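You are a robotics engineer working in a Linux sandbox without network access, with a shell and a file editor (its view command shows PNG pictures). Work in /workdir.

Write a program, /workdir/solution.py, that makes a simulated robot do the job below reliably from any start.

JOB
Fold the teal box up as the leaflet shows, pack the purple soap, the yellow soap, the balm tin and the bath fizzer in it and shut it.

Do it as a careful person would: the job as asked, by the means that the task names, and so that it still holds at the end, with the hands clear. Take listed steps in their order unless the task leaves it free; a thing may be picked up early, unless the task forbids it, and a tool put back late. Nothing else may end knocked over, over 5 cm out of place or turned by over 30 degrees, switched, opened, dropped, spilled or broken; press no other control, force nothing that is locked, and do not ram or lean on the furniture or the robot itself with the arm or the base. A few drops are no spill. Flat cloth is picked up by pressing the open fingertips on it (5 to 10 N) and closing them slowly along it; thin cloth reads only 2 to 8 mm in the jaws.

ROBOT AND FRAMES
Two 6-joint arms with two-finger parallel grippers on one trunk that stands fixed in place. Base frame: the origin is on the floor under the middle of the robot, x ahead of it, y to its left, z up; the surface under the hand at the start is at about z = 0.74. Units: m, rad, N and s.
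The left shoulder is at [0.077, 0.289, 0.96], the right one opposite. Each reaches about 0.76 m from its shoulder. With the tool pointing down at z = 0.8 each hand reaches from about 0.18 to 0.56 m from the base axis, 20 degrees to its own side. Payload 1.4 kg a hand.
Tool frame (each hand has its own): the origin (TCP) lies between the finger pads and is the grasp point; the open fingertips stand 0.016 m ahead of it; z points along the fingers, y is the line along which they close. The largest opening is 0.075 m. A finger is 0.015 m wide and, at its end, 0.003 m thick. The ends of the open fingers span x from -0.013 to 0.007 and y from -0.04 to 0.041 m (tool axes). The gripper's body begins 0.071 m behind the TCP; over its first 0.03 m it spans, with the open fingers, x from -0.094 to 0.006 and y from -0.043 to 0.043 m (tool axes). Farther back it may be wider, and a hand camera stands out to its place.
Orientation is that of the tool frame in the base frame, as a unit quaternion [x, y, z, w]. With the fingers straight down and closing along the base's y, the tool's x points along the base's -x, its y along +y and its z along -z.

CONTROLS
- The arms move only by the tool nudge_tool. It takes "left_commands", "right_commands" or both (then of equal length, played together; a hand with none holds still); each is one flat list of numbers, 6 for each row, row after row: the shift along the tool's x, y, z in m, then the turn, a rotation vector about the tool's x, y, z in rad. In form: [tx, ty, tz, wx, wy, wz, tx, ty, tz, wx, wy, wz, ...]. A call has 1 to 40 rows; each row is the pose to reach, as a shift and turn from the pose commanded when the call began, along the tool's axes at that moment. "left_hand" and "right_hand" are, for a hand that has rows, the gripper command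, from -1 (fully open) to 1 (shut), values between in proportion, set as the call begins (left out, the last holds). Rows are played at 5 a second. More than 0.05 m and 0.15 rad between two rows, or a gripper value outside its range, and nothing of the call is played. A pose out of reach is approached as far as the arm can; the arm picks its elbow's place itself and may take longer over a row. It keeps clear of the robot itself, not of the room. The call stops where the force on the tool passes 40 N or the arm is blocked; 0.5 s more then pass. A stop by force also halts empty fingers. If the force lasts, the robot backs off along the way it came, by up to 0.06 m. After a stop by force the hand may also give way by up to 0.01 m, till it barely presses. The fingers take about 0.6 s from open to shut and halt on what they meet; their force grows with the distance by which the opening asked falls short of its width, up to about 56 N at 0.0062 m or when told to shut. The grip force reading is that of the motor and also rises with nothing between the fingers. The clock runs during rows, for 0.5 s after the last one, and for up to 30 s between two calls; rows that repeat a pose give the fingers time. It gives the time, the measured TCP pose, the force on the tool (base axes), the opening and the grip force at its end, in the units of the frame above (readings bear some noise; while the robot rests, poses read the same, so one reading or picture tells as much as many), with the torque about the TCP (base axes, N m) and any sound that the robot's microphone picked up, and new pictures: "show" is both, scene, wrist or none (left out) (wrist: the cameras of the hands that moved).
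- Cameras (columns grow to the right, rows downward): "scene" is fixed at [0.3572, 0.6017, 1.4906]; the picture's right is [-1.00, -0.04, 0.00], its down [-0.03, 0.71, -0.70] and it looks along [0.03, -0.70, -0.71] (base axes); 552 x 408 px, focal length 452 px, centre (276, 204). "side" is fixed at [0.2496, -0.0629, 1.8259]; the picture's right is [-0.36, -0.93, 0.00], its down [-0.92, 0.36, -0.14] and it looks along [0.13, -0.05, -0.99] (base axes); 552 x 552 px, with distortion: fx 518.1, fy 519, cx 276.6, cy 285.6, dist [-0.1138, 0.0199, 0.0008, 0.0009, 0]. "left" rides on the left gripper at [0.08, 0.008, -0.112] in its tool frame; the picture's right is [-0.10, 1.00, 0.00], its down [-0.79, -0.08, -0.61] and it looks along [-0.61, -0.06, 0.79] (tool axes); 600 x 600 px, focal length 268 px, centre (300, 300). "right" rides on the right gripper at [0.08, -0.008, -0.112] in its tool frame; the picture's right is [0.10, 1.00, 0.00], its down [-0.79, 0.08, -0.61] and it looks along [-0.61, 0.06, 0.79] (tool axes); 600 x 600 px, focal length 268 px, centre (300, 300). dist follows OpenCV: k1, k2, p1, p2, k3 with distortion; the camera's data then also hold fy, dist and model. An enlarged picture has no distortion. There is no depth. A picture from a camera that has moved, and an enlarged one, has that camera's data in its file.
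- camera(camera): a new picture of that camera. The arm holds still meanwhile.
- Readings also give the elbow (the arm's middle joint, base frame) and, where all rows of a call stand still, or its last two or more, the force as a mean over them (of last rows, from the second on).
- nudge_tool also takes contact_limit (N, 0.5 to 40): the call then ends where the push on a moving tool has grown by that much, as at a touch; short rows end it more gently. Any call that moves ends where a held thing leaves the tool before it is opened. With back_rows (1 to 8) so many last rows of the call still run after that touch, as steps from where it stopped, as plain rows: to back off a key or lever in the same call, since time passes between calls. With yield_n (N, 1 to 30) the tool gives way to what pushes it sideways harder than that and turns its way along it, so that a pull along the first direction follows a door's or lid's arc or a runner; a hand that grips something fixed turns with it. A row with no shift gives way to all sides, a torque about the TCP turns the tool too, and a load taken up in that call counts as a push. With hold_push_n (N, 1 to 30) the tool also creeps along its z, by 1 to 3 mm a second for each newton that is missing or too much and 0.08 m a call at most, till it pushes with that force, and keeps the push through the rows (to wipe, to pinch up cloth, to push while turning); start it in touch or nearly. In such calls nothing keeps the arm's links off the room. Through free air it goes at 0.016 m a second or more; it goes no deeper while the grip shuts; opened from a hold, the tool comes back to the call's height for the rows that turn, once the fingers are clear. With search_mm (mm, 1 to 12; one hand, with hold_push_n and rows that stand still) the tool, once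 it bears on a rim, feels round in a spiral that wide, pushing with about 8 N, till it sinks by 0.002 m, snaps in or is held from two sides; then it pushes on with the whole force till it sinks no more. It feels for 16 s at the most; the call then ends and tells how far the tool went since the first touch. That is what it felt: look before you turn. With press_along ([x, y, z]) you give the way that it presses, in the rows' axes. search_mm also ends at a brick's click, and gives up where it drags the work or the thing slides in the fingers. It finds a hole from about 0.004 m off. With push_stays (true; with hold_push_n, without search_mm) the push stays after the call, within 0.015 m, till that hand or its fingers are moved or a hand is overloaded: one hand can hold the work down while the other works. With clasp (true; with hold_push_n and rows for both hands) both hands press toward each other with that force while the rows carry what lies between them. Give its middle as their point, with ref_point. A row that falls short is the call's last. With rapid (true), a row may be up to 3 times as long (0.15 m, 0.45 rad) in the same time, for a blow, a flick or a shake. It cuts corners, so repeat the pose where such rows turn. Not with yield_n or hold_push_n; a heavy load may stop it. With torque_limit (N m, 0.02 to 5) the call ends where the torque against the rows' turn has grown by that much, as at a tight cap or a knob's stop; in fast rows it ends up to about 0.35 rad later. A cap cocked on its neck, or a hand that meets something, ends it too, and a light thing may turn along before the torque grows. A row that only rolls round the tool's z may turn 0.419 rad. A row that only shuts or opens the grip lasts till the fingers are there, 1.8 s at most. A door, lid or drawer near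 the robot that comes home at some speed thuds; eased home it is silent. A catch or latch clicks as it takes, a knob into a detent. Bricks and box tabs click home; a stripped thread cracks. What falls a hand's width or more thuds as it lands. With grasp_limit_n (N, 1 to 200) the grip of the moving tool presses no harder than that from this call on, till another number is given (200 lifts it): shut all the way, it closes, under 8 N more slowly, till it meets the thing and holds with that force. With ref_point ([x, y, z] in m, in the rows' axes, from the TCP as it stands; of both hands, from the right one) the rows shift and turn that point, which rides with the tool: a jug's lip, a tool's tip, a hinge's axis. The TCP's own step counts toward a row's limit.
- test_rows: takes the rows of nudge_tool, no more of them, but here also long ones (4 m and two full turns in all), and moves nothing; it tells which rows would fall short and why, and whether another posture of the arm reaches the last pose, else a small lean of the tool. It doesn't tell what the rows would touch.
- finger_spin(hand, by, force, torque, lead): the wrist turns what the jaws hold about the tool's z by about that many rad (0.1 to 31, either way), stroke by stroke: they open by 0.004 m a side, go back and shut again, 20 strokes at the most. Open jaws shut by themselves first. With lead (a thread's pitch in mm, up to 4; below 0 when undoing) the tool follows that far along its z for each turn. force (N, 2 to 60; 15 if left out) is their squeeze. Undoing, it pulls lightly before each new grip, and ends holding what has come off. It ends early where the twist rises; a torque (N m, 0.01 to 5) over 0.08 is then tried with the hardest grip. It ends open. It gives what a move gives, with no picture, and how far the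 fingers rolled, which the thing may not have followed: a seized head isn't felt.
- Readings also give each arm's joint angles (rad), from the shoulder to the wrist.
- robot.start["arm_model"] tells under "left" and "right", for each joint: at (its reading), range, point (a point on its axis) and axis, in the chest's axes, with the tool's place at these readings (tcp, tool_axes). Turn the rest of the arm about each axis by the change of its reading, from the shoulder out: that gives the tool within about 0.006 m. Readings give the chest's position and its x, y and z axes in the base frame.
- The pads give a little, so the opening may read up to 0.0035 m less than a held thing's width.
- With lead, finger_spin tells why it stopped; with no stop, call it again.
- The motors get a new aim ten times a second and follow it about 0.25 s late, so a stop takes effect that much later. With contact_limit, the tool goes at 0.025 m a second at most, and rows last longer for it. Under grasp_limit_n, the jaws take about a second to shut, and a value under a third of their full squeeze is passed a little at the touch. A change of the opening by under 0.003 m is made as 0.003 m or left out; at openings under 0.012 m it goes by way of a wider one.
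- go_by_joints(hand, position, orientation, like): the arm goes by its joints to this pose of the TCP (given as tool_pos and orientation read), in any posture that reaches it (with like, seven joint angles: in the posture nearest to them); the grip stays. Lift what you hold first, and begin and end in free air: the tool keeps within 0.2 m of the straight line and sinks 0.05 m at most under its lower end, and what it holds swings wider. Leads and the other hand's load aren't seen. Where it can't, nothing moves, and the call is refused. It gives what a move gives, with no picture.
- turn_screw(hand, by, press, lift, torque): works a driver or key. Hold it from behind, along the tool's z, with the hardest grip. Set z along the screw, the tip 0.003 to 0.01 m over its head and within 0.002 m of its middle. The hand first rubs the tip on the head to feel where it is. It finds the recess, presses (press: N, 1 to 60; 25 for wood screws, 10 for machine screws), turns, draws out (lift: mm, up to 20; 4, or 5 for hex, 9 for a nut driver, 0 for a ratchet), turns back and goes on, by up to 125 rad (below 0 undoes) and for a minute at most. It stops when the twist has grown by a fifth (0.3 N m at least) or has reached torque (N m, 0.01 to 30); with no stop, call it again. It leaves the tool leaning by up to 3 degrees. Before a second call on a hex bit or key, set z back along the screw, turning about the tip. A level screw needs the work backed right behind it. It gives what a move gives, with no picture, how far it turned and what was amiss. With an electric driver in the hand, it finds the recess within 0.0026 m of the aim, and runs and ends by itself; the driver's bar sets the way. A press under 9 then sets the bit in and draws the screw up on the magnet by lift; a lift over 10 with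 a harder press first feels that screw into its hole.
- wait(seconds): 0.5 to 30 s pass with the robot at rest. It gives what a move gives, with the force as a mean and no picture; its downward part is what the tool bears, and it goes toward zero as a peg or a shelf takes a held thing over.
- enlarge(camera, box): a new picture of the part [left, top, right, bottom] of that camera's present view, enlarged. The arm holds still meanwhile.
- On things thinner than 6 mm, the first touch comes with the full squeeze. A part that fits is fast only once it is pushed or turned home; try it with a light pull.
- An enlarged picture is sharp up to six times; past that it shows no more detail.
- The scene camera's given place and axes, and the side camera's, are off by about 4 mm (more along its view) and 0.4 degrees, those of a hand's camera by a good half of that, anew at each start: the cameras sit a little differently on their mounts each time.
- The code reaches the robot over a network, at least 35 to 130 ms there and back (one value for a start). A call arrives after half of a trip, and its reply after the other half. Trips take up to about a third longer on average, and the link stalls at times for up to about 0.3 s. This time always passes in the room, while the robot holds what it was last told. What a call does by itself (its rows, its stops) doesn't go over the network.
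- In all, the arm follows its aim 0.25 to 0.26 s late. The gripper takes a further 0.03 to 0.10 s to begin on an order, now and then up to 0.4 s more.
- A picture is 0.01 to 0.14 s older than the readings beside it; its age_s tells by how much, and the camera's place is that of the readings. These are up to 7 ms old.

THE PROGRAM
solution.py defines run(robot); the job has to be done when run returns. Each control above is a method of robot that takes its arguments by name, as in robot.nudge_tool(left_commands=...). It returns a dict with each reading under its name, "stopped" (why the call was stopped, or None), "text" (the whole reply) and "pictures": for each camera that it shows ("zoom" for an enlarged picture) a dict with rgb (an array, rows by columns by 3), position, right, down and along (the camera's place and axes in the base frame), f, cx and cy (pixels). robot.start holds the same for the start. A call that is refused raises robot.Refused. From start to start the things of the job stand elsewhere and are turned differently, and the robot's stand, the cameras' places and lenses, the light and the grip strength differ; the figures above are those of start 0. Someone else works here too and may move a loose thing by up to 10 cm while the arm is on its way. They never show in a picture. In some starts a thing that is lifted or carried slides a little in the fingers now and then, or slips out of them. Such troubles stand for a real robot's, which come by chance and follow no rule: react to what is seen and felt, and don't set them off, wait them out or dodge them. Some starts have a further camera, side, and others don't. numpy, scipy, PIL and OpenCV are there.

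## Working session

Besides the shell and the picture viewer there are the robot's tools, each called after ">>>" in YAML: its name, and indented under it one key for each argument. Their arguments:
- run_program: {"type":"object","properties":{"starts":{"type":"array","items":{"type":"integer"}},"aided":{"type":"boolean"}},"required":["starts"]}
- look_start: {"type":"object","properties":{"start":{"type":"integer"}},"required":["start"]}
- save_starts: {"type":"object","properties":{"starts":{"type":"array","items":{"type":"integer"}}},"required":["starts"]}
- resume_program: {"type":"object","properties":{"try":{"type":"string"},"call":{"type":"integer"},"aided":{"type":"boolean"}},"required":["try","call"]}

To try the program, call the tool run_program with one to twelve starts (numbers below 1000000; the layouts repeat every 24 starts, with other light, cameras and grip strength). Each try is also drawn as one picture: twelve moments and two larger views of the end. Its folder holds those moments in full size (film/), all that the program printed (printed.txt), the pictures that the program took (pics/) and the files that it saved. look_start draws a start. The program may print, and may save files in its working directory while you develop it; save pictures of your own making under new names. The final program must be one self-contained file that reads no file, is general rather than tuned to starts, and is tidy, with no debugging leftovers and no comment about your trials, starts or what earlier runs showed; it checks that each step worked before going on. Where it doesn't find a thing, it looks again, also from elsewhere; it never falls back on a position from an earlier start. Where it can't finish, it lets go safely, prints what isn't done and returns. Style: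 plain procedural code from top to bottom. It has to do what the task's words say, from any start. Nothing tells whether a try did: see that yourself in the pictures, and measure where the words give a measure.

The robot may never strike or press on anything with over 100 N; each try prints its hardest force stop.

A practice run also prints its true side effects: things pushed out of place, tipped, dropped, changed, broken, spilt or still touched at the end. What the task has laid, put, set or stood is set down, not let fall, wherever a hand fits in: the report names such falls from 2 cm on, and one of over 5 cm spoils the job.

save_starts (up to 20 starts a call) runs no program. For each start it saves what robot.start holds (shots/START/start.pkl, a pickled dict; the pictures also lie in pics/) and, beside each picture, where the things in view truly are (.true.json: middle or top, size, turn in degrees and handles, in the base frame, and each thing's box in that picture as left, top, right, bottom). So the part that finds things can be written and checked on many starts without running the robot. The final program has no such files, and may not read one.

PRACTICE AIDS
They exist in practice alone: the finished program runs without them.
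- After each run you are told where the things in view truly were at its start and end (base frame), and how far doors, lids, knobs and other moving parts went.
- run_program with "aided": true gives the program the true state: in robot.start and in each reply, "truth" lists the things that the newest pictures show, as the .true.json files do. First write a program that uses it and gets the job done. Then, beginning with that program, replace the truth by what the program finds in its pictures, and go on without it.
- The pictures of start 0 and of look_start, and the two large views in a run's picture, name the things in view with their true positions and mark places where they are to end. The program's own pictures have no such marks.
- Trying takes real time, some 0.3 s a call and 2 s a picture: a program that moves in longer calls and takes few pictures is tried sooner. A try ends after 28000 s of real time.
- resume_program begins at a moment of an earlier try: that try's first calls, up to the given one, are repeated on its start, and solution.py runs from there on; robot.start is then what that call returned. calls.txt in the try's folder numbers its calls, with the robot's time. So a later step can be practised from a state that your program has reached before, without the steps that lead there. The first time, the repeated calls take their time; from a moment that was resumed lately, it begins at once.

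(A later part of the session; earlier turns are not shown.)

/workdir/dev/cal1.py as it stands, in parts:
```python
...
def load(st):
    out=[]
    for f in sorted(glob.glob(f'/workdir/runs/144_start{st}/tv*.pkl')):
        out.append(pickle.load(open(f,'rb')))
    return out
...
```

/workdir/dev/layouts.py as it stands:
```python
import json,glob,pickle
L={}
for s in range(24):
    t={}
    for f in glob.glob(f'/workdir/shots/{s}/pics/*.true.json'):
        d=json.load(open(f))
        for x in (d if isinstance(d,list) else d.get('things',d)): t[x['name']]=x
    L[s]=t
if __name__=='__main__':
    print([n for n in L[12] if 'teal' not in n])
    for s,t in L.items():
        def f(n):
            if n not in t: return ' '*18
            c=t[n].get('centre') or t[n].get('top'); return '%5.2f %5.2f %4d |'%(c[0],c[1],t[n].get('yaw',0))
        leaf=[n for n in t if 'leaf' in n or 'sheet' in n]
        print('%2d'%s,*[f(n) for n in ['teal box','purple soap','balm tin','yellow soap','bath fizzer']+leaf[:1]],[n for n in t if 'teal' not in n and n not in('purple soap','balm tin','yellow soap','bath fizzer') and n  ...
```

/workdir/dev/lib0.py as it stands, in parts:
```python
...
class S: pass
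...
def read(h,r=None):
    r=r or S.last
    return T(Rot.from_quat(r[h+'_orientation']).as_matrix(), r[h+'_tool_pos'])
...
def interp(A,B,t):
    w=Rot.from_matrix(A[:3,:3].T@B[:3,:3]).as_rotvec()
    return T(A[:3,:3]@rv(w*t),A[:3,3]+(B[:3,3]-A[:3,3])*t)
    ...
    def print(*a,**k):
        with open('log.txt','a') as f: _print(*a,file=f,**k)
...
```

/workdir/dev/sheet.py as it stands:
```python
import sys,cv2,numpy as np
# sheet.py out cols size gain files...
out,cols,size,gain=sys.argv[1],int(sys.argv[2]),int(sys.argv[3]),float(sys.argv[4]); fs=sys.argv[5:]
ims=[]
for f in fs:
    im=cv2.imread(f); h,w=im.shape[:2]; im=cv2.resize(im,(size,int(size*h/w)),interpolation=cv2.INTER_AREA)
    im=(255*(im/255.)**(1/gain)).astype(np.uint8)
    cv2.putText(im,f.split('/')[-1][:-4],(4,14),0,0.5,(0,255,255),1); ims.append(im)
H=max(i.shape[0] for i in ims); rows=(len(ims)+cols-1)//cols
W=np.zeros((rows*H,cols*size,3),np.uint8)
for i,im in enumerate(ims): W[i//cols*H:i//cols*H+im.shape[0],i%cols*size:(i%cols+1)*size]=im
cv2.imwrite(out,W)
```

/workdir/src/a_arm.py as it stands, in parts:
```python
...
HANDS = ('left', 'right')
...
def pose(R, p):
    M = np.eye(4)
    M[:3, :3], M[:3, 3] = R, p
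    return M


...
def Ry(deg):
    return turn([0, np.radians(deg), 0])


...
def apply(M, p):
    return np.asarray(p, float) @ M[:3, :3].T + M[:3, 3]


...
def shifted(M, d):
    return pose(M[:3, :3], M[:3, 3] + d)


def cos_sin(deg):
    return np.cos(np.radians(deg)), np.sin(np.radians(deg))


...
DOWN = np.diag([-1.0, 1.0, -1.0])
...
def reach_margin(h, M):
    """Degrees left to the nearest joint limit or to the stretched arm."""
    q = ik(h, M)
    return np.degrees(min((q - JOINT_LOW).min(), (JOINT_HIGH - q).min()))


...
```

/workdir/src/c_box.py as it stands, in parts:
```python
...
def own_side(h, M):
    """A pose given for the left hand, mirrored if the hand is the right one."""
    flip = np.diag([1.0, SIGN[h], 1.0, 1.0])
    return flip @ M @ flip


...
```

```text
truly, at the start (base frame, m): teal box middle [0.311, 0.036, 0.741], turned -113.0 degrees; purple soap middle [0.261, 0.307, 0.751], turned -16.0 degrees; teal box inside top [0.313, 0.036, 0.743], turned -113.0 degrees; yellow soap middle [0.245, -0.38, 0.751], turned 60.0 degrees; balm tin middle [0.509, 0.145, 0.75], turned 39.0 degrees; bath fizzer middle [0.232, -0.254, 0.752], turned 128.0 degrees; teal box left side middle [0.356, 0.14, 0.741], turned to 0.0 degrees (shut 90.0, open 0.0); teal box right back ear middle [0.357, -0.106, 0.741], turned to 0.0 degrees (shut 90.0, open 0.0); teal box right side middle [0.267, -0.068, 0.741], turned to 0.0 degrees (shut 90.0, open 0.0); teal box left front ear middle [0.264, 0.18, 0.741], turned to -0.0 degrees (shut 90.0, open 0.0); teal box left back ear middle [0.446, 0.102, 0.741], turned to 0.0 degrees (shut 90.0, open 0.0); teal box right lid wing middle [0.449, -0.135, 0.741], turned to 0.0 degrees (shut 90.0, open 0.0); teal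 box back wall middle [0.402, -0.002, 0.741], turned to -0.0 degrees (shut 90.0, open 0.0); teal box right front ear middle [0.175, -0.028, 0.741], turned to -0.0 degrees (shut 90.0, open 0.0); teal box front wall middle [0.221, 0.075, 0.741], turned to -0.0 degrees (shut 90.0, open 0.0); teal box wall top middle [0.198, 0.085, 0.741], turned to -0.0 degrees (shut 90.0, open 0.0)
truly, at the end (base frame, m): teal box middle [0.375, -0.058, 0.741], turned -1.0 degrees; purple soap middle [0.413, -0.024, 0.754], turned -1.0 degrees; teal box inside top [0.375, -0.056, 0.743], turned -1.0 degrees; yellow soap middle [0.334, -0.08, 0.754], turned -2.0 degrees; balm tin middle [0.333, -0.024, 0.753], turned 132.0 degrees; bath fizzer middle [0.408, -0.082, 0.755], turned -175.0 degrees; teal box wall top middle [0.373, -0.131, 0.784], turned to 91.6 degrees (shut 90.0, open 0.0); teal box left front ear middle [0.308, -0.13, 0.763], turned to 89.5 degrees (shut 90.0, open 0.0); teal box lid flap middle [0.373, -0.123, 0.765], turned to 85.8 degrees (shut 90.0, open 0.0); teal box front wall middle [0.373, -0.134, 0.763], turned to 89.3 degrees (shut 90.0, open 0.0); teal box inner wall middle [0.373, -0.127, 0.763], turned to 87.5 degrees (shut 90.0, open 0.0); teal box lid middle [0.375, -0.051, 0.783], turned to 93.7 degrees (shut 90.0, open 0.0); teal box left lid wing middle [0.291, -0.051, 0.767], turned to 100.0 degrees (shut 90.0, open 0.0); teal box left side middle [0.283, -0.056, 0.763], turned to 89.3 degrees (shut 90.0, open 0.0); teal box left back ear middle [0.309, 0.017, 0.763], turned to 89.3 degrees (shut 90.0, open 0.0); teal box right front ear middle [0.438, -0.132, 0.763], turned to 89.5 degrees (shut 90.0, open 0.0)
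truly, parts that move: teal box left side turns from 90 (shut) to 0 (open) degrees: 0 at the start, 0 to 136.2 on the way, 89.3 at the end; teal box right back ear turns from 90 (shut) to 0 (open) degrees: 0 at the start, -4.3 to 149.4 on the way, 89.3 at the end; teal box right side turns from 90 (shut) to 0 (open) degrees: 0 at the start, 0 to 136.4 on the way, 89.3 at the end; teal box left front ear turns from 90 (shut) to 0 (open) degrees: -0 at the start, -3.7 to 147.7 on the way, 89.5 at the end; teal box left back ear turns from 90 (shut) to 0 (open) degrees: 0 at the start, -3.7 to 145.8 on the way, 89.3 at the end; teal box right lid wing turns from 90 (shut) to 0 (open) degrees: 0 at the start, 0 to 171 on the way, 100.5 at the end; teal box back wall turns from 90 (shut) to 0 (open) degrees: -0 at the start, -1.2 to 90.7 on the way, 87.2 at the end; teal box right front ear turns from 90 (shut) to 0 (open) degrees: -0 at the start, -4.3 to 156.5 on the way, 89.5 at the end

start 78: the program ran to its end; ended at 955 s after 697 calls; force stops 0; side effects: none; picture: runs/145_start78/film.png
truly, at the start (base frame, m): teal box middle [0.436, -0.015, 0.741], turned -96.0 degrees; purple soap middle [0.405, 0.209, 0.751], turned -13.0 degrees; teal box inside top [0.438, -0.015, 0.743], turned -96.0 degrees; yellow soap middle [0.422, -0.248, 0.751], turned -63.0 degrees; balm tin middle [0.595, 0.199, 0.75], turned 30.0 degrees; bath fizzer middle [0.31, -0.252, 0.752], turned 74.0 degrees; teal box right front ear middle [0.325, -0.117, 0.741], turned to -0.0 degrees (shut 90.0, open 0.0); teal box right side middle [0.424, -0.127, 0.741], turned to 0.0 degrees (shut 90.0, open 0.0); teal box front wall middle [0.338, -0.004, 0.741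], turned to -0.0 degrees (shut 90.0, open 0.0); teal box right back ear middle [0.521, -0.137, 0.741], turned to 0.0 degrees (shut 90.0, open 0.0); teal box wall top middle [0.314, -0.002, 0.741], turned to -0.0 degrees (shut 90.0, open 0.0); teal box inner wall middle [0.289, 0.001, 0.741], turned to 0.0 degrees (shut 90.0, open 0.0); teal box back wall middle [0.534, -0.025, 0.741], turned to -0.0 degrees (shut 90.0, open 0.0); teal box right lid wing middle [0.618, -0.138, 0.741], turned to 0.0 degrees (shut 90.0, open 0.0); teal box left front ear middle [0.348, 0.108, 0.741], turned to -0.0 degrees (shut 90.0, open 0.0); teal box left side middle [0.448, 0.098, 0.741], turned to 0.0 degrees (shut 90.0, open 0.0)
truly, at the end (base frame, m): teal box middle [0.377, -0.083, 0.741], turned -1.0 degrees; purple soap middle [0.339, -0.046, 0.754], turned -1.0 degrees; teal box inside top [0.377, -0.082, 0.743], turned -1.0 degrees; yellow soap middle [0.414, -0.101, 0.754], turned 0.0 degrees; balm tin middle [0.418, -0.047, 0.753], turned 58.0 degrees; bath fizzer middle [0.338, -0.102, 0.755], turned 66.0 degrees; teal box wall top middle [0.376, -0.157, 0.784], turned to 90.7 degrees (shut 90.0, open 0.0); teal box left front ear middle [0.311, -0.156, 0.763], turned to 89.5 degrees (shut 90.0, open 0.0); teal box left lid wing middle [0.293, -0.078, 0.767], turned to 100.8 degrees (shut 90.0, open 0.0); teal box lid middle [0.377, -0.076, 0.783], turned to 93.9 degrees (shut 90.0, open 0.0); teal box left side middle [0.285, -0.082, 0.763], turned to 89.5 degrees (shut 90.0, open 0.0); teal box lid flap middle [0.376, -0.149, 0.764], turned to 85.6 degrees (shut 90.0, open 0.0); teal box inner wall middle [0.376, -0.153, 0.763], turned to 88.4 degrees (shut 90.0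, open 0.0); teal box front wall middle [0.376, -0.16, 0.763], turned to 89.3 degrees (shut 90.0, open 0.0); teal box left back ear middle [0.311, -0.009, 0.763], turned to 89.3 degrees (shut 90.0, open 0.0); teal box back wall middle [0.378, -0.006, 0.763], turned to 87.2 degrees (shut 90.0, open 0.0)
truly, parts that move: teal box right front ear turns from 90 (shut) to 0 (open) degrees: -0 at the start, -2.6 to 155.6 on the way, 89.5 at the end; teal box right side turns from 90 (shut) to 0 (open) degrees: 0 at the start, 0 to 135.6 on the way, 89.5 at the end; teal box front wall turns from 90 (shut) to 0 (open) degrees: -0 at the start, -0 to 91.9 on the way, 89.3 at the end; teal box right back ear turns from 90 (shut) to 0 (open) degrees: 0 at the start, -2.6 to 149.7 on the way, 89.3 at the end; teal box wall top turns from 90 (shut) to 0 (open) degrees: -0 at the start, -0 to 98.2 on the way, 90.7 at the end; teal box inner wall turns from 90 (shut) to 0 (open) degrees: 0 at the start, 0 to 109.4 on the way, 88.4 at the end; teal box back wall turns from 90 (shut) to 0 (open) degrees: -0 at the start, -1 to 90.7 on the way, 87.2 at the end; teal box right lid wing turns from 90 (shut) to 0 (open) degrees: 0 at the start, 0 to 172 on the way, 100.9 at the end

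start 79: the program ran to its end; ended at 937 s after 667 calls; force stops 0; side effects: none; picture: runs/145_start79/film.png
truly, at the start (base frame, m): teal box middle [0.338, -0.02, 0.741], turned -121.0 degrees; purple soap middle [0.295, 0.186, 0.751], turned -87.0 degrees; teal box inside top [0.339, -0.021, 0.743], turned -121.0 degrees; yellow soap middle [0.467, -0.314, 0.751], turned 113.0 degrees; balm tin middle [0.441, 0.221, 0.75], turned -100.0 degrees; bath fizzer middle [0.371, -0.275, 0.752], turned 64.0 degrees; teal box inner wall middle [0.211, 0.056, 0.741], turned to 0.0 degrees (shut 90.0, open 0.0); teal box wall top middle [0.232, 0.043, 0.741], turned to -0.0 degrees (shut 90.0, open 0.0); teal box left front ear middle [0.31, 0.128, 0.741], turned to -0.0 degrees (shut 90.0, open 0.0); teal box right side middle [0.279, -0.117, 0.741], turned to 0.0 degrees (shut 90.0, open 0.0); teal box front wall middle [0.253, 0.031, 0.741], turned to -0.0 degrees (shut 90.0, open 0.0); teal box right back ear middle [0.363, -0.167, 0.741], turned to 0.0 degrees (shut 90.0, open 0.0); teal box right front ear middle [0.193, -0.065, 0.741], turned to -0.0 degrees (shut 90.0, open 0.0); teal box left side middle [0.396, 0.077, 0.741], turned to 0.0 degrees (shut 90.0, open 0.0); teal box back wall middle [0.422, -0.071, 0.741], turned to -0.0 degrees (shut 90.0, open 0.0); teal box right lid wing middle [0.451, -0.209, 0.741], turned to 0.0 degrees (shut 90.0, open 0.0)
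truly, at the end (base frame, m): teal box middle [0.374, -0.074, 0.741], turned 0.0 degrees; purple soap middle [0.41, -0.037, 0.754], turned 1.0 degrees; teal box inside top [0.374, -0.072, 0.743], turned 0.0 degrees; yellow soap middle [0.334, -0.094, 0.754], turned -180.0 degrees; balm tin middle [0.336, -0.038, 0.753], turned -77.0 degrees; bath fizzer middle [0.411, -0.093, 0.755], turned 59.0 degrees; teal box wall top middle [0.374, -0.147, 0.784], turned to 92.0 degrees (shut 90.0, open 0.0); teal box left front ear middle [0.31, -0.147, 0.763], turned to 89.5 degrees (shut 90.0, open 0.0); teal box left lid wing middle [0.29, -0.069, 0.767], turned to 99.2 degrees (shut 90.0, open 0.0); teal box lid middle [0.374, -0.066, 0.783], turned to 93.7 degrees (shut 90.0, open 0.0); teal box left side middle [0.282, -0.074, 0.763], turned to 89.5 degrees (shut 90.0, open 0.0); teal box lid flap middle [0.374, -0.139, 0.765], turned to 85.8 degrees (shut 90.0, open 0.0); teal box inner wall middle [0.374, -0.143, 0.763], turned to 87.1 degrees (shut 90.0, open 0.0); teal box front wall middle [0.374, -0.15, 0.763], turned to 89.3 degrees (shut 90.0, open 0.0); teal box left back ear middle [0.307, 0.0, 0.763], turned to 89.3 degrees (shut 90.0, open 0.0); teal box right front ear middle [0.439, -0.147, 0.763], turned to 89.5 degrees (shut 90.0, open 0.0)
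truly, parts that move: teal box inner wall turns from 90 (shut) to 0 (open) degrees: 0 at the start, 0 to 110 on the way, 87.1 at the end; teal box wall top turns from 90 (shut) to 0 (open) degrees: -0 at the start, -0 to 99 on the way, 92 at the end; teal box left front ear turns from 90 (shut) to 0 (open) degrees: -0 at the start, -3 to 146.1 on the way, 89.5 at the end; teal box right side turns from 90 (shut) to 0 (open) degrees: 0 at the start, 0 to 135.7 on the way, 89.5 at the end; teal box front wall turns from 90 (shut) to 0 (open) degrees: -0 at the start, -0 to 89.9 on the way, 89.3 at the end; teal box right back ear turns from 90 (shut) to 0 (open) degrees: 0 at the start, -2.7 to 149 on the way, 89.3 at the end; teal box right front ear turns from 90 (shut) to 0 (open) degrees: -0 at the start, -2.7 to 150.6 on the way, 89.5 at the end; teal box left side turns from 90 (shut) to 0 (open) degrees: 0 at the start, 0 to 135.8 on the way, 89.5 at the end

start 80: the program ran to its end; ended at 910 s after 663 calls; force stops 0; side effects: none; picture: runs/145_start80/film.png
truly, at the start (base frame, m): teal box middle [0.383, 0.05, 0.741], turned -90.0 degrees; purple soap middle [0.28, 0.381, 0.751], turned 131.0 degrees; teal box inside top [0.385, 0.05, 0.743], turned -90.0 degrees; yellow soap middle [0.314, -0.124, 0.751], turned 79.0 degrees; balm tin middle [0.337, 0.262, 0.75], turned 87.0 degrees; bath fizzer middle [0.252, -0.205, 0.752], turned 98.0 degrees; teal box right front ear middle [0.283, -0.063, 0.741], turned to -0.0 degrees (shut 90.0, open 0.0); teal box wall top middle [0.26, 0.05, 0.741], turned to -0.0 degrees (shut 90.0, open 0.0); teal box front wall middle [0.285, 0.05, 0.741], turned to -0.0 degrees (shut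 90.0, open 0.0); teal box inner wall middle [0.236, 0.05, 0.741], turned to 0.0 degrees (shut 90.0, open 0.0); teal box left front ear middle [0.283, 0.163, 0.741], turned to -0.0 degrees (shut 90.0, open 0.0); teal box left side middle [0.383, 0.163, 0.741], turned to 0.0 degrees (shut 90.0, open 0.0); teal box right side middle [0.383, -0.063, 0.741], turned to 0.0 degrees (shut 90.0, open 0.0); teal box left back ear middle [0.481, 0.163, 0.741], turned to 0.0 degrees (shut 90.0, open 0.0); teal box right back ear middle [0.481, -0.063, 0.741], turned to 0.0 degrees (shut 90.0, open 0.0); teal box back wall middle [0.482, 0.05, 0.741], turned to -0.0 degrees (shut 90.0, open 0.0)
truly, at the end (base frame, m): teal box middle [0.376, -0.078, 0.741], turned -1.0 degrees; purple soap middle [0.337, -0.042, 0.754], turned -2.0 degrees; teal box inside top [0.376, -0.077, 0.743], turned -1.0 degrees; yellow soap middle [0.411, -0.099, 0.754], turned 0.0 degrees; balm tin middle [0.413, -0.042, 0.753], turned 103.0 degrees; bath fizzer middle [0.337, -0.096, 0.755], turned 55.0 degrees; teal box wall top middle [0.375, -0.152, 0.785], turned to 90.1 degrees (shut 90.0, open 0.0); teal box left front ear middle [0.31, -0.151, 0.763], turned to 89.5 degrees (shut 90.0, open 0.0); teal box left lid wing middle [0.292, -0.073, 0.768], turned to 100.9 degrees (shut 90.0, open 0.0); teal box lid middle [0.376, -0.071, 0.784], turned to 93.3 degrees (shut 90.0, open 0.0); teal box left side middle [0.284, -0.077, 0.763], turned to 89.2 degrees (shut 90.0, open 0.0); teal box lid flap middle [0.375, -0.144, 0.766], turned to 86.2 degrees (shut 90.0, open 0.0); teal box inner wall middle [0.375, -0.148, 0.763], turned to 89.0 degrees (shut 90.0, open 0.0); teal box front wall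 middle [0.375, -0.155, 0.763], turned to 89.3 degrees (shut 90.0, open 0.0); teal box left back ear middle [0.31, -0.004, 0.763], turned to 89.3 degrees (shut 90.0, open 0.0); teal box right front ear middle [0.439, -0.153, 0.763], turned to 89.5 degrees (shut 90.0, open 0.0)
truly, parts that move: teal box right front ear turns from 90 (shut) to 0 (open) degrees: -0 at the start, -3.9 to 152.5 on the way, 89.5 at the end; teal box wall top turns from 90 (shut) to 0 (open) degrees: -0 at the start, -0 to 98.3 on the way, 90.1 at the end; teal box front wall turns from 90 (shut) to 0 (open) degrees: -0 at the start, -0 to 89.9 on the way, 89.3 at the end; teal box inner wall turns from 90 (shut) to 0 (open) degrees: 0 at the start, 0 to 109.3 on the way, 89 at the end; teal box left front ear turns from 90 (shut) to 0 (open) degrees: -0 at the start, -3.7 to 146.9 on the way, 89.5 at the end; teal box left side turns from 90 (shut) to 0 (open) degrees: 0 at the start, 0 to 136.1 on the way, 89.2 at the end; teal box right side turns from 90 (shut) to 0 (open) degrees: 0 at the start, 0 to 136.2 on the way, 89.2 at the end; teal box left back ear turns from 90 (shut) to 0 (open) degrees: 0 at the start, -3.6 to 144.6 on the way, 89.3 at the end

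start 81: the program ran to its end; ended at 980 s after 686 calls; force stops 0; side effects: none; picture: runs/145_start81/film.png
truly, at the start (base frame, m): teal box middle [0.341, 0.027, 0.741], turned -99.0 degrees; purple soap middle [0.293, 0.328, 0.751], turned -101.0 degrees; teal box inside top [0.343, 0.027, 0.743], turned -99.0 degrees; yellow soap middle [0.368, -0.214, 0.751], turned -84.0 degrees; balm tin middle [0.311, 0.23, 0.75], turned -78.0 degrees; bath fizzer middle [0.491, -0.164, 0.752], turned 17.0 degrees; teal box right front ear middle [0.224, -0.068, 0.741], turned to -0.0 degrees (shut 90.0, open 0.0); teal box right side middle [0.323, -0.085, 0.741], turned to 0.0 degrees (shut 90.0, open 0.0); teal box front wall middle [0.244, 0.043, 0.741], turned to -0.0 degrees (shut 90.0, open 0.0); teal box wall top middle [0.22, 0.047, 0.741], turned to -0.0 degrees (shut 90.0, open 0.0); teal box inner wall middle [0.196, 0.051, 0.741], turned to 0.0 degrees (shut 90.0, open 0.0); teal box right back ear middle [0.419, -0.1, 0.741], turned to 0.0 degrees (shut 90.0, open 0.0); teal box left side middle [0.36, 0.139, 0.741], turned to 0.0 degrees (shut 90.0, open 0.0); teal box left front ear middle [0.261, 0.155, 0.741], turned to -0.0 degrees (shut 90.0, open 0.0); teal box back wall middle [0.438, 0.011, 0.741], turned to -0.0 degrees (shut 90.0, open 0.0); teal box left back ear middle [0.456, 0.122, 0.741], turned to 0.0 degrees (shut 90.0, open 0.0)
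truly, at the end (base frame, m): teal box middle [0.373, -0.074, 0.741], turned 0.0 degrees; purple soap middle [0.333, -0.04, 0.754], turned 180.0 degrees; teal box inside top [0.373, -0.073, 0.743], turned 0.0 degrees; yellow soap middle [0.335, -0.094, 0.754], turned 180.0 degrees; balm tin middle [0.409, -0.037, 0.753], turned -50.0 degrees; bath fizzer middle [0.408, -0.094, 0.755], turned -61.0 degrees; teal box wall top middle [0.373, -0.148, 0.784], turned to 92.6 degrees (shut 90.0, open 0.0); teal box left front ear middle [0.309, -0.148, 0.763], turned to 89.5 degrees (shut 90.0, open 0.0); teal box lid middle [0.373, -0.067, 0.784], turned to 93.1 degrees (shut 90.0, open 0.0); teal box left lid wing middle [0.289, -0.07, 0.768], turned to 100.7 degrees (shut 90.0, open 0.0); teal box lid flap middle [0.373, -0.14, 0.767], turned to 86.4 degrees (shut 90.0, open 0.0); teal box left side middle [0.282, -0.074, 0.763], turned to 89.6 degrees (shut 90.0, open 0.0); teal box inner wall middle [0.373, -0.144, 0.763], turned to 86.5 degrees (shut 90.0, open 0.0); teal box front wall middle [0.373, -0.151, 0.763], turned to 89.3 degrees (shut 90.0, open 0.0); teal box left back ear middle [0.306, -0.001, 0.763], turned to 89.3 degrees (shut 90.0, open 0.0); teal box right front ear middle [0.438, -0.148, 0.763], turned to 89.5 degrees (shut 90.0, open 0.0)
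truly, parts that move: teal box right front ear turns from 90 (shut) to 0 (open) degrees: -0 at the start, -2.2 to 151.2 on the way, 89.5 at the end; teal box right side turns from 90 (shut) to 0 (open) degrees: 0 at the start, 0 to 135.4 on the way, 89.6 at the end; teal box front wall turns from 90 (shut) to 0 (open) degrees: -0 at the start, -0 to 91.9 on the way, 89.3 at the end; teal box wall top turns from 90 (shut) to 0 (open) degrees: -0 at the start, -0 to 98.1 on the way, 92.6 at the end; teal box inner wall turns from 90 (shut) to 0 (open) degrees: 0 at the start, 0 to 109.1 on the way, 86.5 at the end; teal box right back ear turns from 90 (shut) to 0 (open) degrees: 0 at the start, -2.2 to 149.5 on the way, 89.3 at the end; teal box left side turns from 90 (shut) to 0 (open) degrees: 0 at the start, 0 to 136.5 on the way, 89.6 at the end; teal box left front ear turns from 90 (shut) to 0 (open) degrees: -0 at the start, -4.4 to 145.2 on the way, 89.5 at the end

start 82: the program ran to its end; ended at 979 s after 691 calls; force stops 0; side effects: none; picture: runs/145_start82/film.png
truly, at the start (base frame, m): teal box middle [0.43, 0.084, 0.741], turned -94.0 degrees; purple soap middle [0.534, 0.324, 0.751], turned -108.0 degrees; teal box inside top [0.431, 0.084, 0.743], turned -94.0 degrees; yellow soap middle [0.508, -0.258, 0.751], turned 133.0 degrees; balm tin middle [0.377, 0.331, 0.75], turned -15.0 degrees; bath fizzer middle [0.49, -0.114, 0.752], turned 73.0 degrees; teal box right front ear middle [0.322, -0.022, 0.741], turned to -0.0 degrees (shut 90.0, open 0.0); teal box right side middle [0.422, -0.029, 0.741], turned to 0.0 degrees (shut 90.0, open 0.0); teal box front wall middle [0.332, 0.091, 0.741], turned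 to -0.0 degrees (shut 90.0, open 0.0); teal box wall top middle [0.307, 0.092, 0.741], turned to -0.0 degrees (shut 90.0, open 0.0); teal box inner wall middle [0.282, 0.094, 0.741], turned to 0.0 degrees (shut 90.0, open 0.0); teal box left front ear middle [0.337, 0.203, 0.741], turned to -0.0 degrees (shut 90.0, open 0.0); teal box right back ear middle [0.52, -0.035, 0.741], turned to 0.0 degrees (shut 90.0, open 0.0); teal box left side middle [0.437, 0.197, 0.741], turned to 0.0 degrees (shut 90.0, open 0.0); teal box back wall middle [0.528, 0.077, 0.741], turned to -0.0 degrees (shut 90.0, open 0.0); teal box right lid wing middle [0.616, -0.032, 0.741], turned to 0.0 degrees (shut 90.0, open 0.0)
truly, at the end (base frame, m): teal box middle [0.375, -0.077, 0.741], turned 0.0 degrees; purple soap middle [0.334, -0.04, 0.754], turned 179.0 degrees; teal box inside top [0.375, -0.075, 0.743], turned 0.0 degrees; yellow soap middle [0.332, -0.093, 0.754], turned -180.0 degrees; bath fizzer middle [0.412, -0.096, 0.755], turned -16.0 degrees; teal box wall top middle [0.375, -0.151, 0.785], turned to 89.4 degrees (shut 90.0, open 0.0); teal box left front ear middle [0.31, -0.15, 0.763], turned to 89.5 degrees (shut 90.0, open 0.0); teal box left lid wing middle [0.29, -0.073, 0.767], turned to 98.3 degrees (shut 90.0, open 0.0); teal box lid middle [0.375, -0.07, 0.783], turned to 93.6 degrees (shut 90.0, open 0.0); teal box left side middle [0.283, -0.077, 0.763], turned to 89.2 degrees (shut 90.0, open 0.0); teal box lid flap middle [0.375, -0.142, 0.765], turned to 85.9 degrees (shut 90.0, open 0.0); teal box inner wall middle [0.375, -0.147, 0.763], turned to 89.7 degrees (shut 90.0, open 0.0); teal box front wall middle [0.375, -0.154, 0.763], turned to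 89.3 degrees (shut 90.0, open 0.0); teal box left back ear middle [0.307, -0.004, 0.763], turned to 89.3 degrees (shut 90.0, open 0.0); teal box right front ear middle [0.439, -0.15, 0.763], turned to 89.5 degrees (shut 90.0, open 0.0); teal box back wall middle [0.374, 0.001, 0.763], turned to 87.2 degrees (shut 90.0, open 0.0)
truly, parts that move: teal box right front ear turns from 90 (shut) to 0 (open) degrees: -0 at the start, -2.2 to 154.3 on the way, 89.5 at the end; teal box right side turns from 90 (shut) to 0 (open) degrees: 0 at the start, 0 to 135.4 on the way, 89.2 at the end; teal box front wall turns from 90 (shut) to 0 (open) degrees: -0 at the start, -0 to 90.4 on the way, 89.3 at the end; teal box wall top turns from 90 (shut) to 0 (open) degrees: -0 at the start, -0 to 99.3 on the way, 89.4 at the end; teal box inner wall turns from 90 (shut) to 0 (open) degrees: 0 at the start, 0 to 109.8 on the way, 89.7 at the end; teal box left front ear turns from 90 (shut) to 0 (open) degrees: -0 at the start, -2.2 to 146.1 on the way, 89.5 at the end; teal box right back ear turns from 90 (shut) to 0 (open) degrees: 0 at the start, -2.2 to 147.1 on the way, 89.3 at the end; teal box left side turns from 90 (shut) to 0 (open) degrees: 0 at the start, 0 to 135.4 on the way, 89.2 at the end
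```

```bash
cd /workdir; rm -rf dev/src_v3; cp -r src dev/src_v3; for d in runs/145_*; do echo "# $d"; grep -a "!!\|DONE\|Failed:" $d/log.txt | grep -v "heard: click\|LOOK True" | cut -c1-130; done
```

```text
# runs/145_start71
92 !!FAILED park ['yellow soap'] the yellow soap is not where it was seen
99 !!FAILED park ['yellow soap'] the yellow soap is not where it was seen
360 !!FAILED fold_ears ['right'] the right ears do not stay in
972 DONE
# runs/145_start72
688 !!FAILED fold_flap ['right wing'] the right wing does not stay in
795 !!FAILED fold_flap ['left wing'] the left wing does not stay in
1027 DONE
# runs/145_start73
647 !!FAILED fold_flap ['right wing'] the right wing does not stay in
954 DONE
# runs/145_start74
566 !!STOP 398 stopped in row 6 (left hand): the held thing left the tool; the commanded pose is now the measured one []
569 !!FAILED pack ['purple soap'] a move was cut short
580 !!FAILED pack ['purple soap'] the purple soap is not where it was seen
777 !!FAILED fold_flap ['left wing'] the left wing does not stay in
1004 DONE
# runs/145_start75
646 !!FAILED fold_flap ['right wing'] the right wing does not go over
922 DONE
# runs/145_start76
315 !!LIMIT right joint 4 0.9 call 230 views_from
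366 !!LIMIT right joint 4 0.9 call 252 views_from
943 DONE
# runs/145_start77
180 !!STOP 153 stopped in row 3 (left hand): the force on the tool passed its limit at 40 N (the readings are from after the stop)
181 !!FAILED crease_side ['left'] a move was cut short
441 !!FAILED crease_front [] the front wall could not be creased
476 !!FAILED crease_front [] the front wall could not be creased
1010 DONE
# runs/145_start78
305 !!LIMIT right joint 4 4.7 call 228 views_from
310 !!LIMIT right joint 4 1.3 call 234 views_from
355 !!LIMIT right joint 4 4.7 call 250 views_from
361 !!LIMIT right joint 4 1.3 call 256 views_from
649 !!FAILED fold_flap ['right wing'] the right wing does not go over
954 DONE
# runs/145_start79
936 DONE
# runs/145_start80
28 !!FAILED park ['purple soap'] the purple soap is not where it was seen
305 !!LIMIT right joint 4 0.7 call 226 views_from
355 !!LIMIT right joint 4 0.7 call 248 views_from
909 DONE
# runs/145_start81
37 !!STOP 34 stopped in row 9 (left hand): the held thing left the tool; the commanded pose is now the measured one []
40 !!FAILED park ['purple soap'] a move was cut short
54 !!FAILED park ['purple soap'] the purple soap is not where it was seen
979 DONE
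# runs/145_start82
652 !!LIMIT left joint 4 1.5 call 447 fold_over
657 !!LIMIT left joint 4 -0.8 call 448 fold_over
750 !!FAILED fold_flap ['left wing'] the left wing does not stay in
978 DONE
```

```bash
cd /workdir && awk '/checkpoint fold_ears/{p=1;next} /checkpoint crease_front/{p=0} p' runs/145_start77/log.txt | cut -c1-140; grep -ah "tipped" runs/145*/log.txt | tr '\n' ' '; grep -ah " seen \| ears " runs/145_start7[1-4]/log.txt | cut -c1-150; python3 - <<'E'
exec(open('/workdir/dev/geo.py').read())
for R,p in ((DOWN,(0.42,0.15,0.94)),(Ry(-10)@DOWN,(0.43,0.15,0.94)),(Ry(-15)@DOWN,(0.44,0.15,0.95))):
    print([ (reach_margin(h,shifted(own_side(h,pose(R,p)),[0,0.06,0])).round(1)) for h in HANDS], apply(pose(R,p),[0.08,0,-0.112]))
E
```

```text
388 found [ 0.3676  0.0759 -0.0123] {'left side': 75, 'right side': 74, 'front': 0}
388 drag right [ 0.3664 -0.0187  0.7754] 17.708
397 gripped 0.003
411 found [ 0.3738 -0.0608  1.5592] {'left side': 80, 'right side': 80, 'front': 1}
422 gripped 0.003
429 tipped fw=34.5
441 found [ 0.378  -0.0676  1.588 ] {'front': 0}
441 !!FAILED crease_front [] the front wall could not be creased
446 found [ 0.3765 -0.0651  1.5877] {'left side': 81, 'right side': 89, 'front': -2}
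457 gripped 0.003
464 tipped fw=38.0
476 found [ 0.3752 -0.0673  1.6073] {'front': -1}
476 !!FAILED crease_front [] the front wall could not be creased
481 found [ 0.3737 -0.0669  1.6067] {'left side': 82, 'right side': 93, 'front': -3}
481 drag right [ 0.2796 -0.0703  0.7762] 38.806
491 gripped 0.003
500 found [ 0.377  -0.0458  1.5728] {'left side': 113, 'right side': 83, 'front': 11}
456 tipped fw=34.6 414 tipped fw=35.3 377 tipped fw=34.4 401 tipped fw=33.7 400 tipped fw=35.6 415 tipped fw=33.9 429 tipped fw=34.5 464 tipped fw=38.0 404 tipped fw=33.8 406 tipped fw=33.0 404 tipped fw=34.1 444 tipped fw=34.3 409 tipped fw=35.0 309 seen {'left back ear': 84, 'left front ear': 85}
309 ears lbe=85.3 lfe=85.8 ls=74.2 rbe=-1.3 rfe=-1.2 rs=80.0 [[0.382, 0.082, 0.742], -85.0, 0]
360 seen {'right back ear': 54, 'right front ear': 36}
360 ears lbe=85.2 lfe=85.7 ls=74.2 rbe=53.8 rfe=21.0 rs=80.2 [[0.382, 0.085, 0.742], -85.0, 0]
360 !!FAILED fold_ears ['right'] the right ears do not stay in
414 seen {'right back ear': 89, 'right front ear': 91}
414 ears lbe=85.2 lfe=85.7 ls=74.2 rbe=87.5 rfe=86.8 rs=73.7 [[0.382, 0.085, 0.742], -85.0, 0]
318 seen {'left back ear': 84, 'left front ear': 85}
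318 ears lbe=84.9 lfe=85.7 ls=74.2 rbe=-1.3 rfe=-1.2 rs=80.1 [[0.382, 0.081, 0.742], -91.0, 0]
370 seen {'right back ear': 85, 'right front ear': 91}
370 ears lbe=84.9 lfe=85.7 ls=74.2 rbe=85.3 rfe=87.1 rs=73.4 [[0.382, 0.081, 0.742], -91.0, 0]
282 seen {'left back ear': 90, 'left front ear': 85}
282 ears lbe=85.6 lfe=84.7 ls=74.3 rbe=-1.3 rfe=-1.3 rs=77.7 [[0.368, 0.08, 0.742], -90.0, 0]
333 seen {'right back ear': 85, 'right front ear': 92}
333 ears lbe=85.6 lfe=84.6 ls=74.3 rbe=85.4 rfe=88.4 rs=73.2 [[0.368, 0.08, 0.742], -90.0, 0]
305 seen {'left back ear': 83, 'left front ear': 85}
305 ears lbe=83.4 lfe=84.1 ls=74.3 rbe=-1.3 rfe=-1.3 rs=80.0 [[0.389, 0.078, 0.742], -87.0, 0]
357 seen {'right back ear': 87, 'right front ear': 92}
357 ears lbe=83.4 lfe=84.1 ls=74.3 rbe=86.2 rfe=87.6 rs=73.5 [[0.389, 0.078, 0.742], -87.0, 0]
[np.float64(11.4), np.float64(3.5)] [0.34  0.15  1.052]
[np.float64(24.1), np.float64(17.2)] [0.3318 0.15   1.0364]
[np.float64(28.0), np.float64(21.0)] [0.3337 0.15   1.0375]
```

```bash
cd /workdir && cat dev/s.sh; grep -a "LOOK" runs/145_start77/log.txt; awk '$2>436 && $2<503 && $4=="camera"' runs/145_start77/calls.txt | tr '\n' ';'; ls runs/145_start77/pics | grep png | sed -n 100,135p | tr '\n' ' '; cat runs/145_start77/pics/$(ls runs/145_start77/pics | grep json | sed -n 120p) | head -c 600
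```

```text
#!/bin/bash
# contact sheet of the last run's snaps: s.sh cols size [glob]
n=$(ls -d /workdir/runs/* | tail -1 | xargs basename | cut -d_ -f1)
python3 /workdir/dev/sheet.py /tmp/s.png $1 $2 1.4 /workdir/runs/${n}_*/snap${3:-*}.png
306 440.9 s camera;307 441.0 s camera;313 445.8 s camera;314 445.9 s camera;322 464.3 s camera;328 475.9 s camera;329 476.0 s camera;335 480.7 s camera;336 480.8 s camera;346 500.6 s camera;347 500.7 s camera;349 502.0 s camera;350 502.1 s camera;295_right.png 312_left.png 313_right.png 314_left.png 315_right.png 316_scene.png 318_left.png 319_right.png 330_left.png 331_right.png 340_right.png 346_left.png 347_right.png 353_left.png 354_right.png 363_right.png 369_left.png 370_right.png 377_left.png 378_right.png 388_left.png 389_right.png 391_left.png 392_right.png 400_right.png 402_right.png 404_right.png 409_right.png 412_right.png 414_right.png 416_right.png 421_left.png 422_right.png 423_left.png 424_right.png 425_scene.png {"position": [0.2176, 0.143, 1.0621], "right": [0.1056, 0.9942, -0.0195], "down": [0.7819, -0.071, 0.6193], "along": [0.6143, -0.0806, -0.785], "f": 268.4, "cx": 300.0, "cy": 300.0, "age_s": 0.038}
```

```bash
cd /workdir && P=runs/145_start77/pics; python3 dev/sheet.py /tmp/s.png 3 500 1.3 $P/330_left.png $P/346_left.png $P/388_left.png $P/331_right.png $P/347_right.png $P/389_right.png
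```

```text
(no output)
```

View /tmp/s.png

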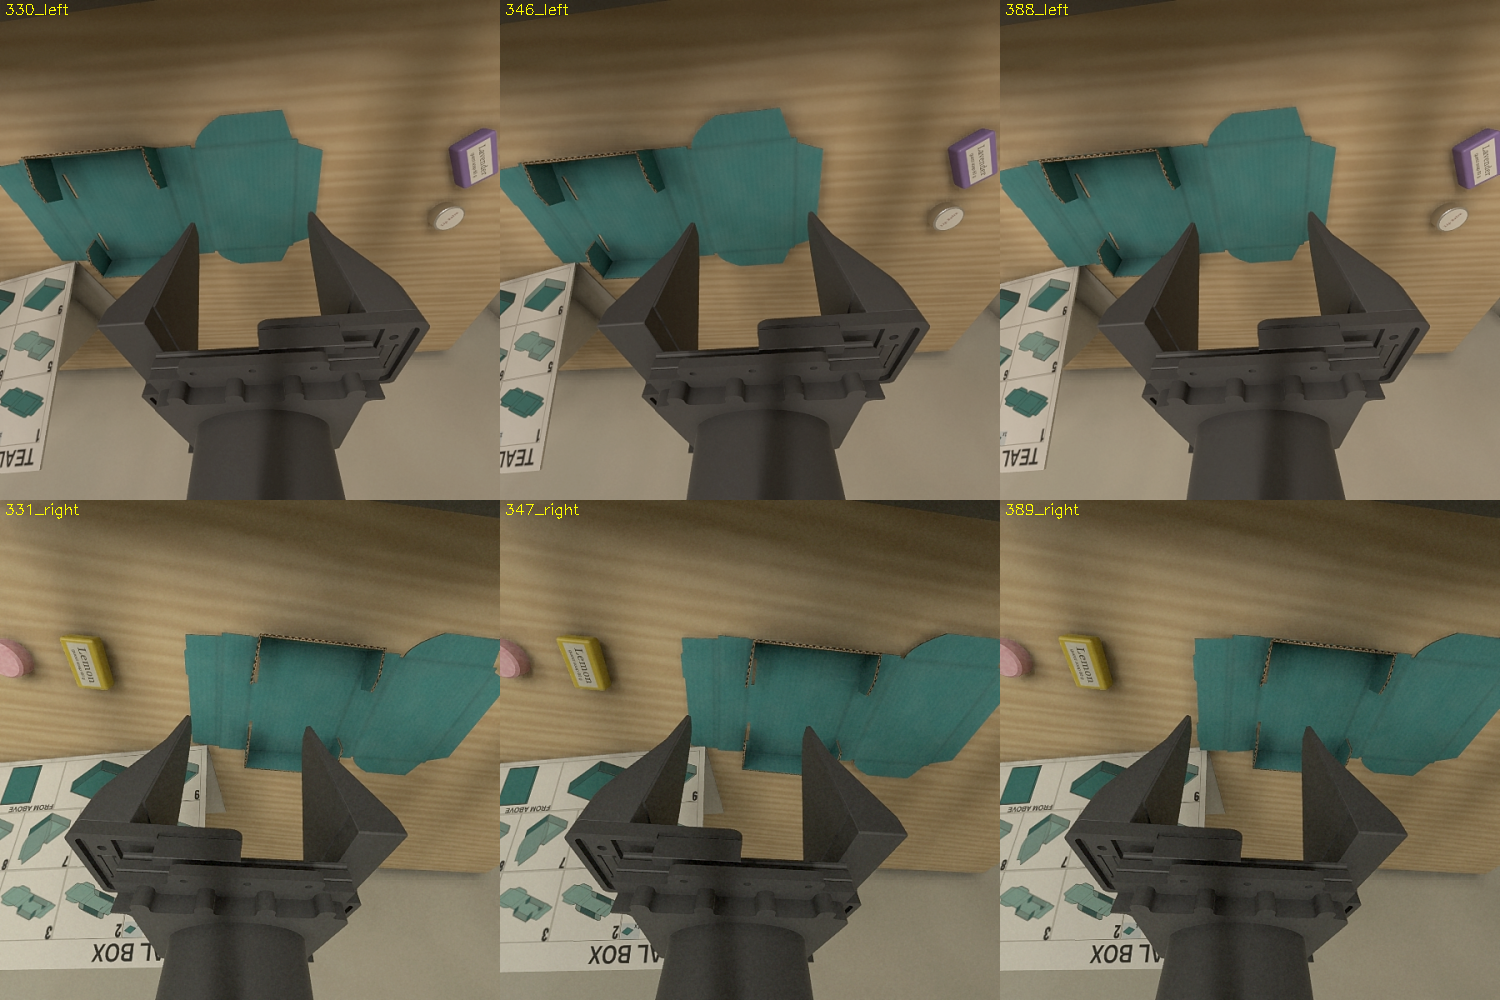

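```bash
cd /workdir && cat dev/leaf.py | head -30; python3 - <<'E'
import pickle,numpy as np
L=pickle.load(open('/workdir/dev/leaf.pkl','rb'))
print(type(L), list(L.items())[0] if isinstance(L,dict) else L[0])
E
```

```text
exec(open('/workdir/dev/geo.py').read())
from scipy.optimize import minimize
sys.path.insert(0,'/workdir/dev'); from layouts import L
def quad(x,m=0):
    u=np.array([*cos_sin(x[2]),0]); v=np.array([-u[1],u[0],0]); o=np.array([x[0],x[1],0.74])-0.0965*v; w=(0.135*v+[0,0,0.265])
    return np.array([o-0.21*u,o+0.21*u,o+0.21*u+w,o-0.21*u+w])
def proj(p,X):
    R=np.array([p['right'],p['down'],p['along']]); d=(X-p['position'])@R.T
    if d[:,2].min()<0.05: return None
    K=np.array([[p['f'],0,p['cx']],[0,p.get('fy',p['f']),p['cy']],[0,0,1]])
    return cv2.projectPoints(d,np.zeros(3),np.zeros(3),K,np.array(p.get('dist',[0.]*5),float))[0][:,0]
out=[]
for s in range(24):
    st=pickle.load(open(f'/workdir/shots/{s}/start.pkl','rb')); V=[]
    for c in('scene','side'):
        p=st['pictures'][c]; im=np.float32(p['rgb']); r,g,b=cv2.split(im); tot=im.sum(2)+12
        teal=((g-r)/tot>0.05); white=(np.abs(r-b)/tot<0.075)&(g>0.8*np.percentile(g,90))
        big=cv2.dilate(cv2.morphologyEx(np.uint8(teal),cv2.MORPH_OPEN,np.ones((29,29))),np.ones((15,15)))>0
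        near=cv2.dilate(np.uint8(teal&~big),np.ones((25,25)))>0
        wood=(r-b)/tot>0.11
        V.append((p,np.float32((white&near)|(teal&~big))-1.0*wood-0.25*(~near&(g>70))-0.5*big))
    def score(x):
        t=0
        for p,v in V:
            uv=proj(p,quad(x))
            if uv is None or np.abs(uv).max()>3000: continue
            m=np.zeros(v.shape,np.uint8); cv2.fillConvexPoly(m,np.int32(uv*16),1,shift=4); t+=v[m>0].sum()
        return -t
    x=min(([a,b,c] for a in np.arange(0.55,0.9,0.05) for b in np.arange(-0.6,-0.05,0.05) for c in(-110,-90,-70)),key=score)
    for _ in range(2): x=minimize(score,x,method='Nelder-Mead',options=dict(initial_simplex=np.array(x)+np.r_[np.zeros((1,3)),np.diag([0.03,0.03,8])],xatol=1e-3)).x
<class 'list'> [   0.75164604   -0.37791259 -106.88040856]
```

```bash
cd /workdir && python3 - <<'E'
exec(open('/workdir/dev/geo.py').read())
L=pickle.load(open('/workdir/dev/leaf.pkl','rb'))
T={}
for f in sorted(glob.glob('/workdir/runs/1[2-4]*/ck_cleared.pkl')):
    t=pickle.load(open(f,'rb'))[2]; s=int(f.split('start')[1].split('/')[0])%24
    if 'leaflet' in t: T[s]=t['leaflet']
for s in range(24):
    x=[*T[s]['centre'][:2],T[s]['yaw']] if s in T else L[s]
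    u=np.array(cos_sin(x[2])); v=np.array([-u[1],u[0]]); o=np.array(x[:2])-0.0965*v; a,b=o-0.21*u,o+0.21*u
    print(s,s in T,a.round(3),b.round(3),'x at y=-0.23: %.3f'%np.interp(-0.23,[b[1],a[1]],[b[0],a[0]]))
E
python3 dev/layouts.py | cut -c1-150 | head -30
```

```text
0 True [ 0.71  -0.148] [ 0.587 -0.55 ] x at y=-0.23: 0.685
1 True [ 0.756 -0.116] [ 0.676 -0.529] x at y=-0.23: 0.734
2 True [ 0.53  -0.178] [ 0.537 -0.598] x at y=-0.23: 0.531
3 True [ 0.619 -0.127] [ 0.59  -0.546] x at y=-0.23: 0.612
4 True [ 0.762 -0.111] [ 0.682 -0.524] x at y=-0.23: 0.739
5 True [ 0.456 -0.205] [ 0.543 -0.615] x at y=-0.23: 0.461
6 False [ 0.633 -0.219] [ 0.712 -0.632] x at y=-0.23: 0.635
7 True [ 0.53  -0.246] [ 0.653 -0.648] x at y=-0.23: 0.530
8 True [ 0.576 -0.088] [ 0.576 -0.508] x at y=-0.23: 0.577
9 False [ 0.695 -0.136] [ 0.628 -0.551] x at y=-0.23: 0.680
10 True [ 0.658 -0.074] [ 0.658 -0.494] x at y=-0.23: 0.658
11 False [ 0.612 -0.206] [ 0.638 -0.626] x at y=-0.23: 0.614
12 True [ 0.714 -0.208] [ 0.62  -0.617] x at y=-0.23: 0.709
13 True [ 0.542 -0.273] [ 0.658 -0.676] x at y=-0.23: 0.542
14 True [ 0.623 -0.134] [ 0.63  -0.554] x at y=-0.23: 0.625
15 True [ 0.563 -0.216] [ 0.599 -0.635] x at y=-0.23: 0.564
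16 True [ 0.737 -0.282] [ 0.715 -0.702] x at y=-0.23: 0.737
17 True [ 0.622 -0.254] [ 0.578 -0.672] x at y=-0.23: 0.622
18 True [ 0.574 -0.071] [ 0.596 -0.491] x at y=-0.23: 0.582
19 True [ 0.587 -0.199] [ 0.58  -0.619] x at y=-0.23: 0.587
20 True [ 0.671 -0.086] [ 0.664 -0.506] x at y=-0.23: 0.669
21 True [ 0.608 -0.073] [ 0.695 -0.483] x at y=-0.23: 0.641
22 True [ 0.663 -0.131] [ 0.67  -0.551] x at y=-0.23: 0.665
23 True [ 0.503 -0.105] [ 0.569 -0.52 ] x at y=-0.23: 0.523
['purple soap', 'yellow soap', 'balm tin', 'bath fizzer']
 0  0.39  0.01 -111 |  0.43  0.18  137 |  0.24  0.23  130 |  0.25 -0.27 -175 |  0.49 -0.27  159 | [] 4
 1  0.42  0.08  -86 |  0.52  0.27    9 |  0.34  0.29  -80 |  0.41 -0.38  153 |  0.62 -0.14  -24 | [] 4
 2  0.34  0.04  -92 |  0.29  0.37 -171 |  0.49  0.25 -131 |  0.24 -0.25  -47 |  0.36 -0.21 -140 | [] 4
 3  0.39  0.05  -48 |  0.44  0.32  -97 |  0.27  0.35  -93 |  0.38 -0.25  100 |  0.50 -0.26 -157 | [] 4
 4  0.46 -0.06 -102 |  0.37  0.29   32 |  0.61  0.09  100 |  0.52 -0.26 -139 |  0.49 -0.42   87 | [] 4
 5  0.31  0.04 -113 |  0.26  0.31  -16 |  0.51  0.14   39 |  0.24 -0.38   60 |  0.23 -0.25  128 | [] 4
 6  0.44 -0.01  -96 |  0.41  0.21  -13 |  0.59  0.20   30 |  0.42 -0.25  -63 |  0.31 -0.25   74 | [] 4
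 7  0.34 -0.02 -121 |  0.29  0.19  -87 |  0.44  0.22 -100 |  0.47 -0.31  113 |  0.37 -0.28   64 | [] 4
 8  0.38  0.05  -90 |  0.28  0.38  131 |  0.34  0.26   87 |  0.31 -0.12   79 |  0.25 -0.20   98 | [] 4
 9  0.34  0.03  -99 |  0.29  0.33 -101 |  0.31  0.23  -78 |  0.37 -0.21  -84 |  0.49 -0.16   17 | [] 4
10  0.43  0.08  -94 |  0.53  0.32 -108 |  0.38  0.33  -15 |  0.51 -0.26  133 |  0.49 -0.11   73 | [] 4
11  0.41  0.03 -126 |  0.37  0.39  -16 |  0.33  0.27 -158 |  0.26 -0.21   79 |  0.43 -0.18  -51 | [] 4
12  0.40 -0.11  -92 |  0.37  0.14 -145 |  0.46  0.10  163 |  0.51 -0.30    7 |  0.25 -0.31  136 | [] 4
13  0.44 -0.09  -87 |  0.44  0.17  -26 |  0.67  0.16   65 |  0.44 -0.32   88 |  0.38 -0.40  -91 | [] 4
14  0.53  0.01   72 |  0.45  0.30 -144 |  0.58  0.20 -158 |  0.29 -0.19  176 |  0.50 -0.20   80 | [] 4
15  0.31 -0.08  -82 |  0.37  0.19 -121 |  0.42  0.28   32 |  0.32 -0.29   60 |  0.27 -0.44  140 | [] 4
16  0.45 -0.14 -100 |  0.57  0.19   80 |  0.47  0.09  -99 |  0.46 -0.35 -158 |  0.45 -0.51   76 | [] 4
17  0.33 -0.13  -67 |  0.24  0.11 -143 |  0.40  0.20  -34 |  0.32 -0.41  -83 |  0.47 -0.37 -128 | [] 4
18  0.35  0.09  -81 |  0.41  0.44   -5 |  0.39  0.37  179 |  0.31 -0.10   -9 |  0.45 -0.19   85 | [] 4
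19  0.44  0.03  -71 |  0.31  0.28  -89 |  0.49  0.28   23 |  0.35 -0.22  142 |  0.46 -0.19  118 | [] 4
20  0.36 -0.08  -95 |  0.26  0.13   87 |  0.49  0.14 -172 |  0.46 -0.25  -81 |  0.55 -0.29 -144 | [] 4
21  0.32  0.10  -52 |  0.25  0.32   91 |  0.45  0.44  -12 |  0.48 -0.16 -135 |  0.37 -0.17 -153 | [] 4
22  0.49 -0.04   95 |  0.31  0.17  -86 |  0.23  0.15 -123 |  0.30 -0.37   18 |  0.56 -0.27   70 | [] 4
23  0.40  0.15  -91 |  0.28  0.38   52 |  0.38  0.37  -11 |  0.43 -0.12    0 |  0.30 -0.16  -36 | [] 4
```

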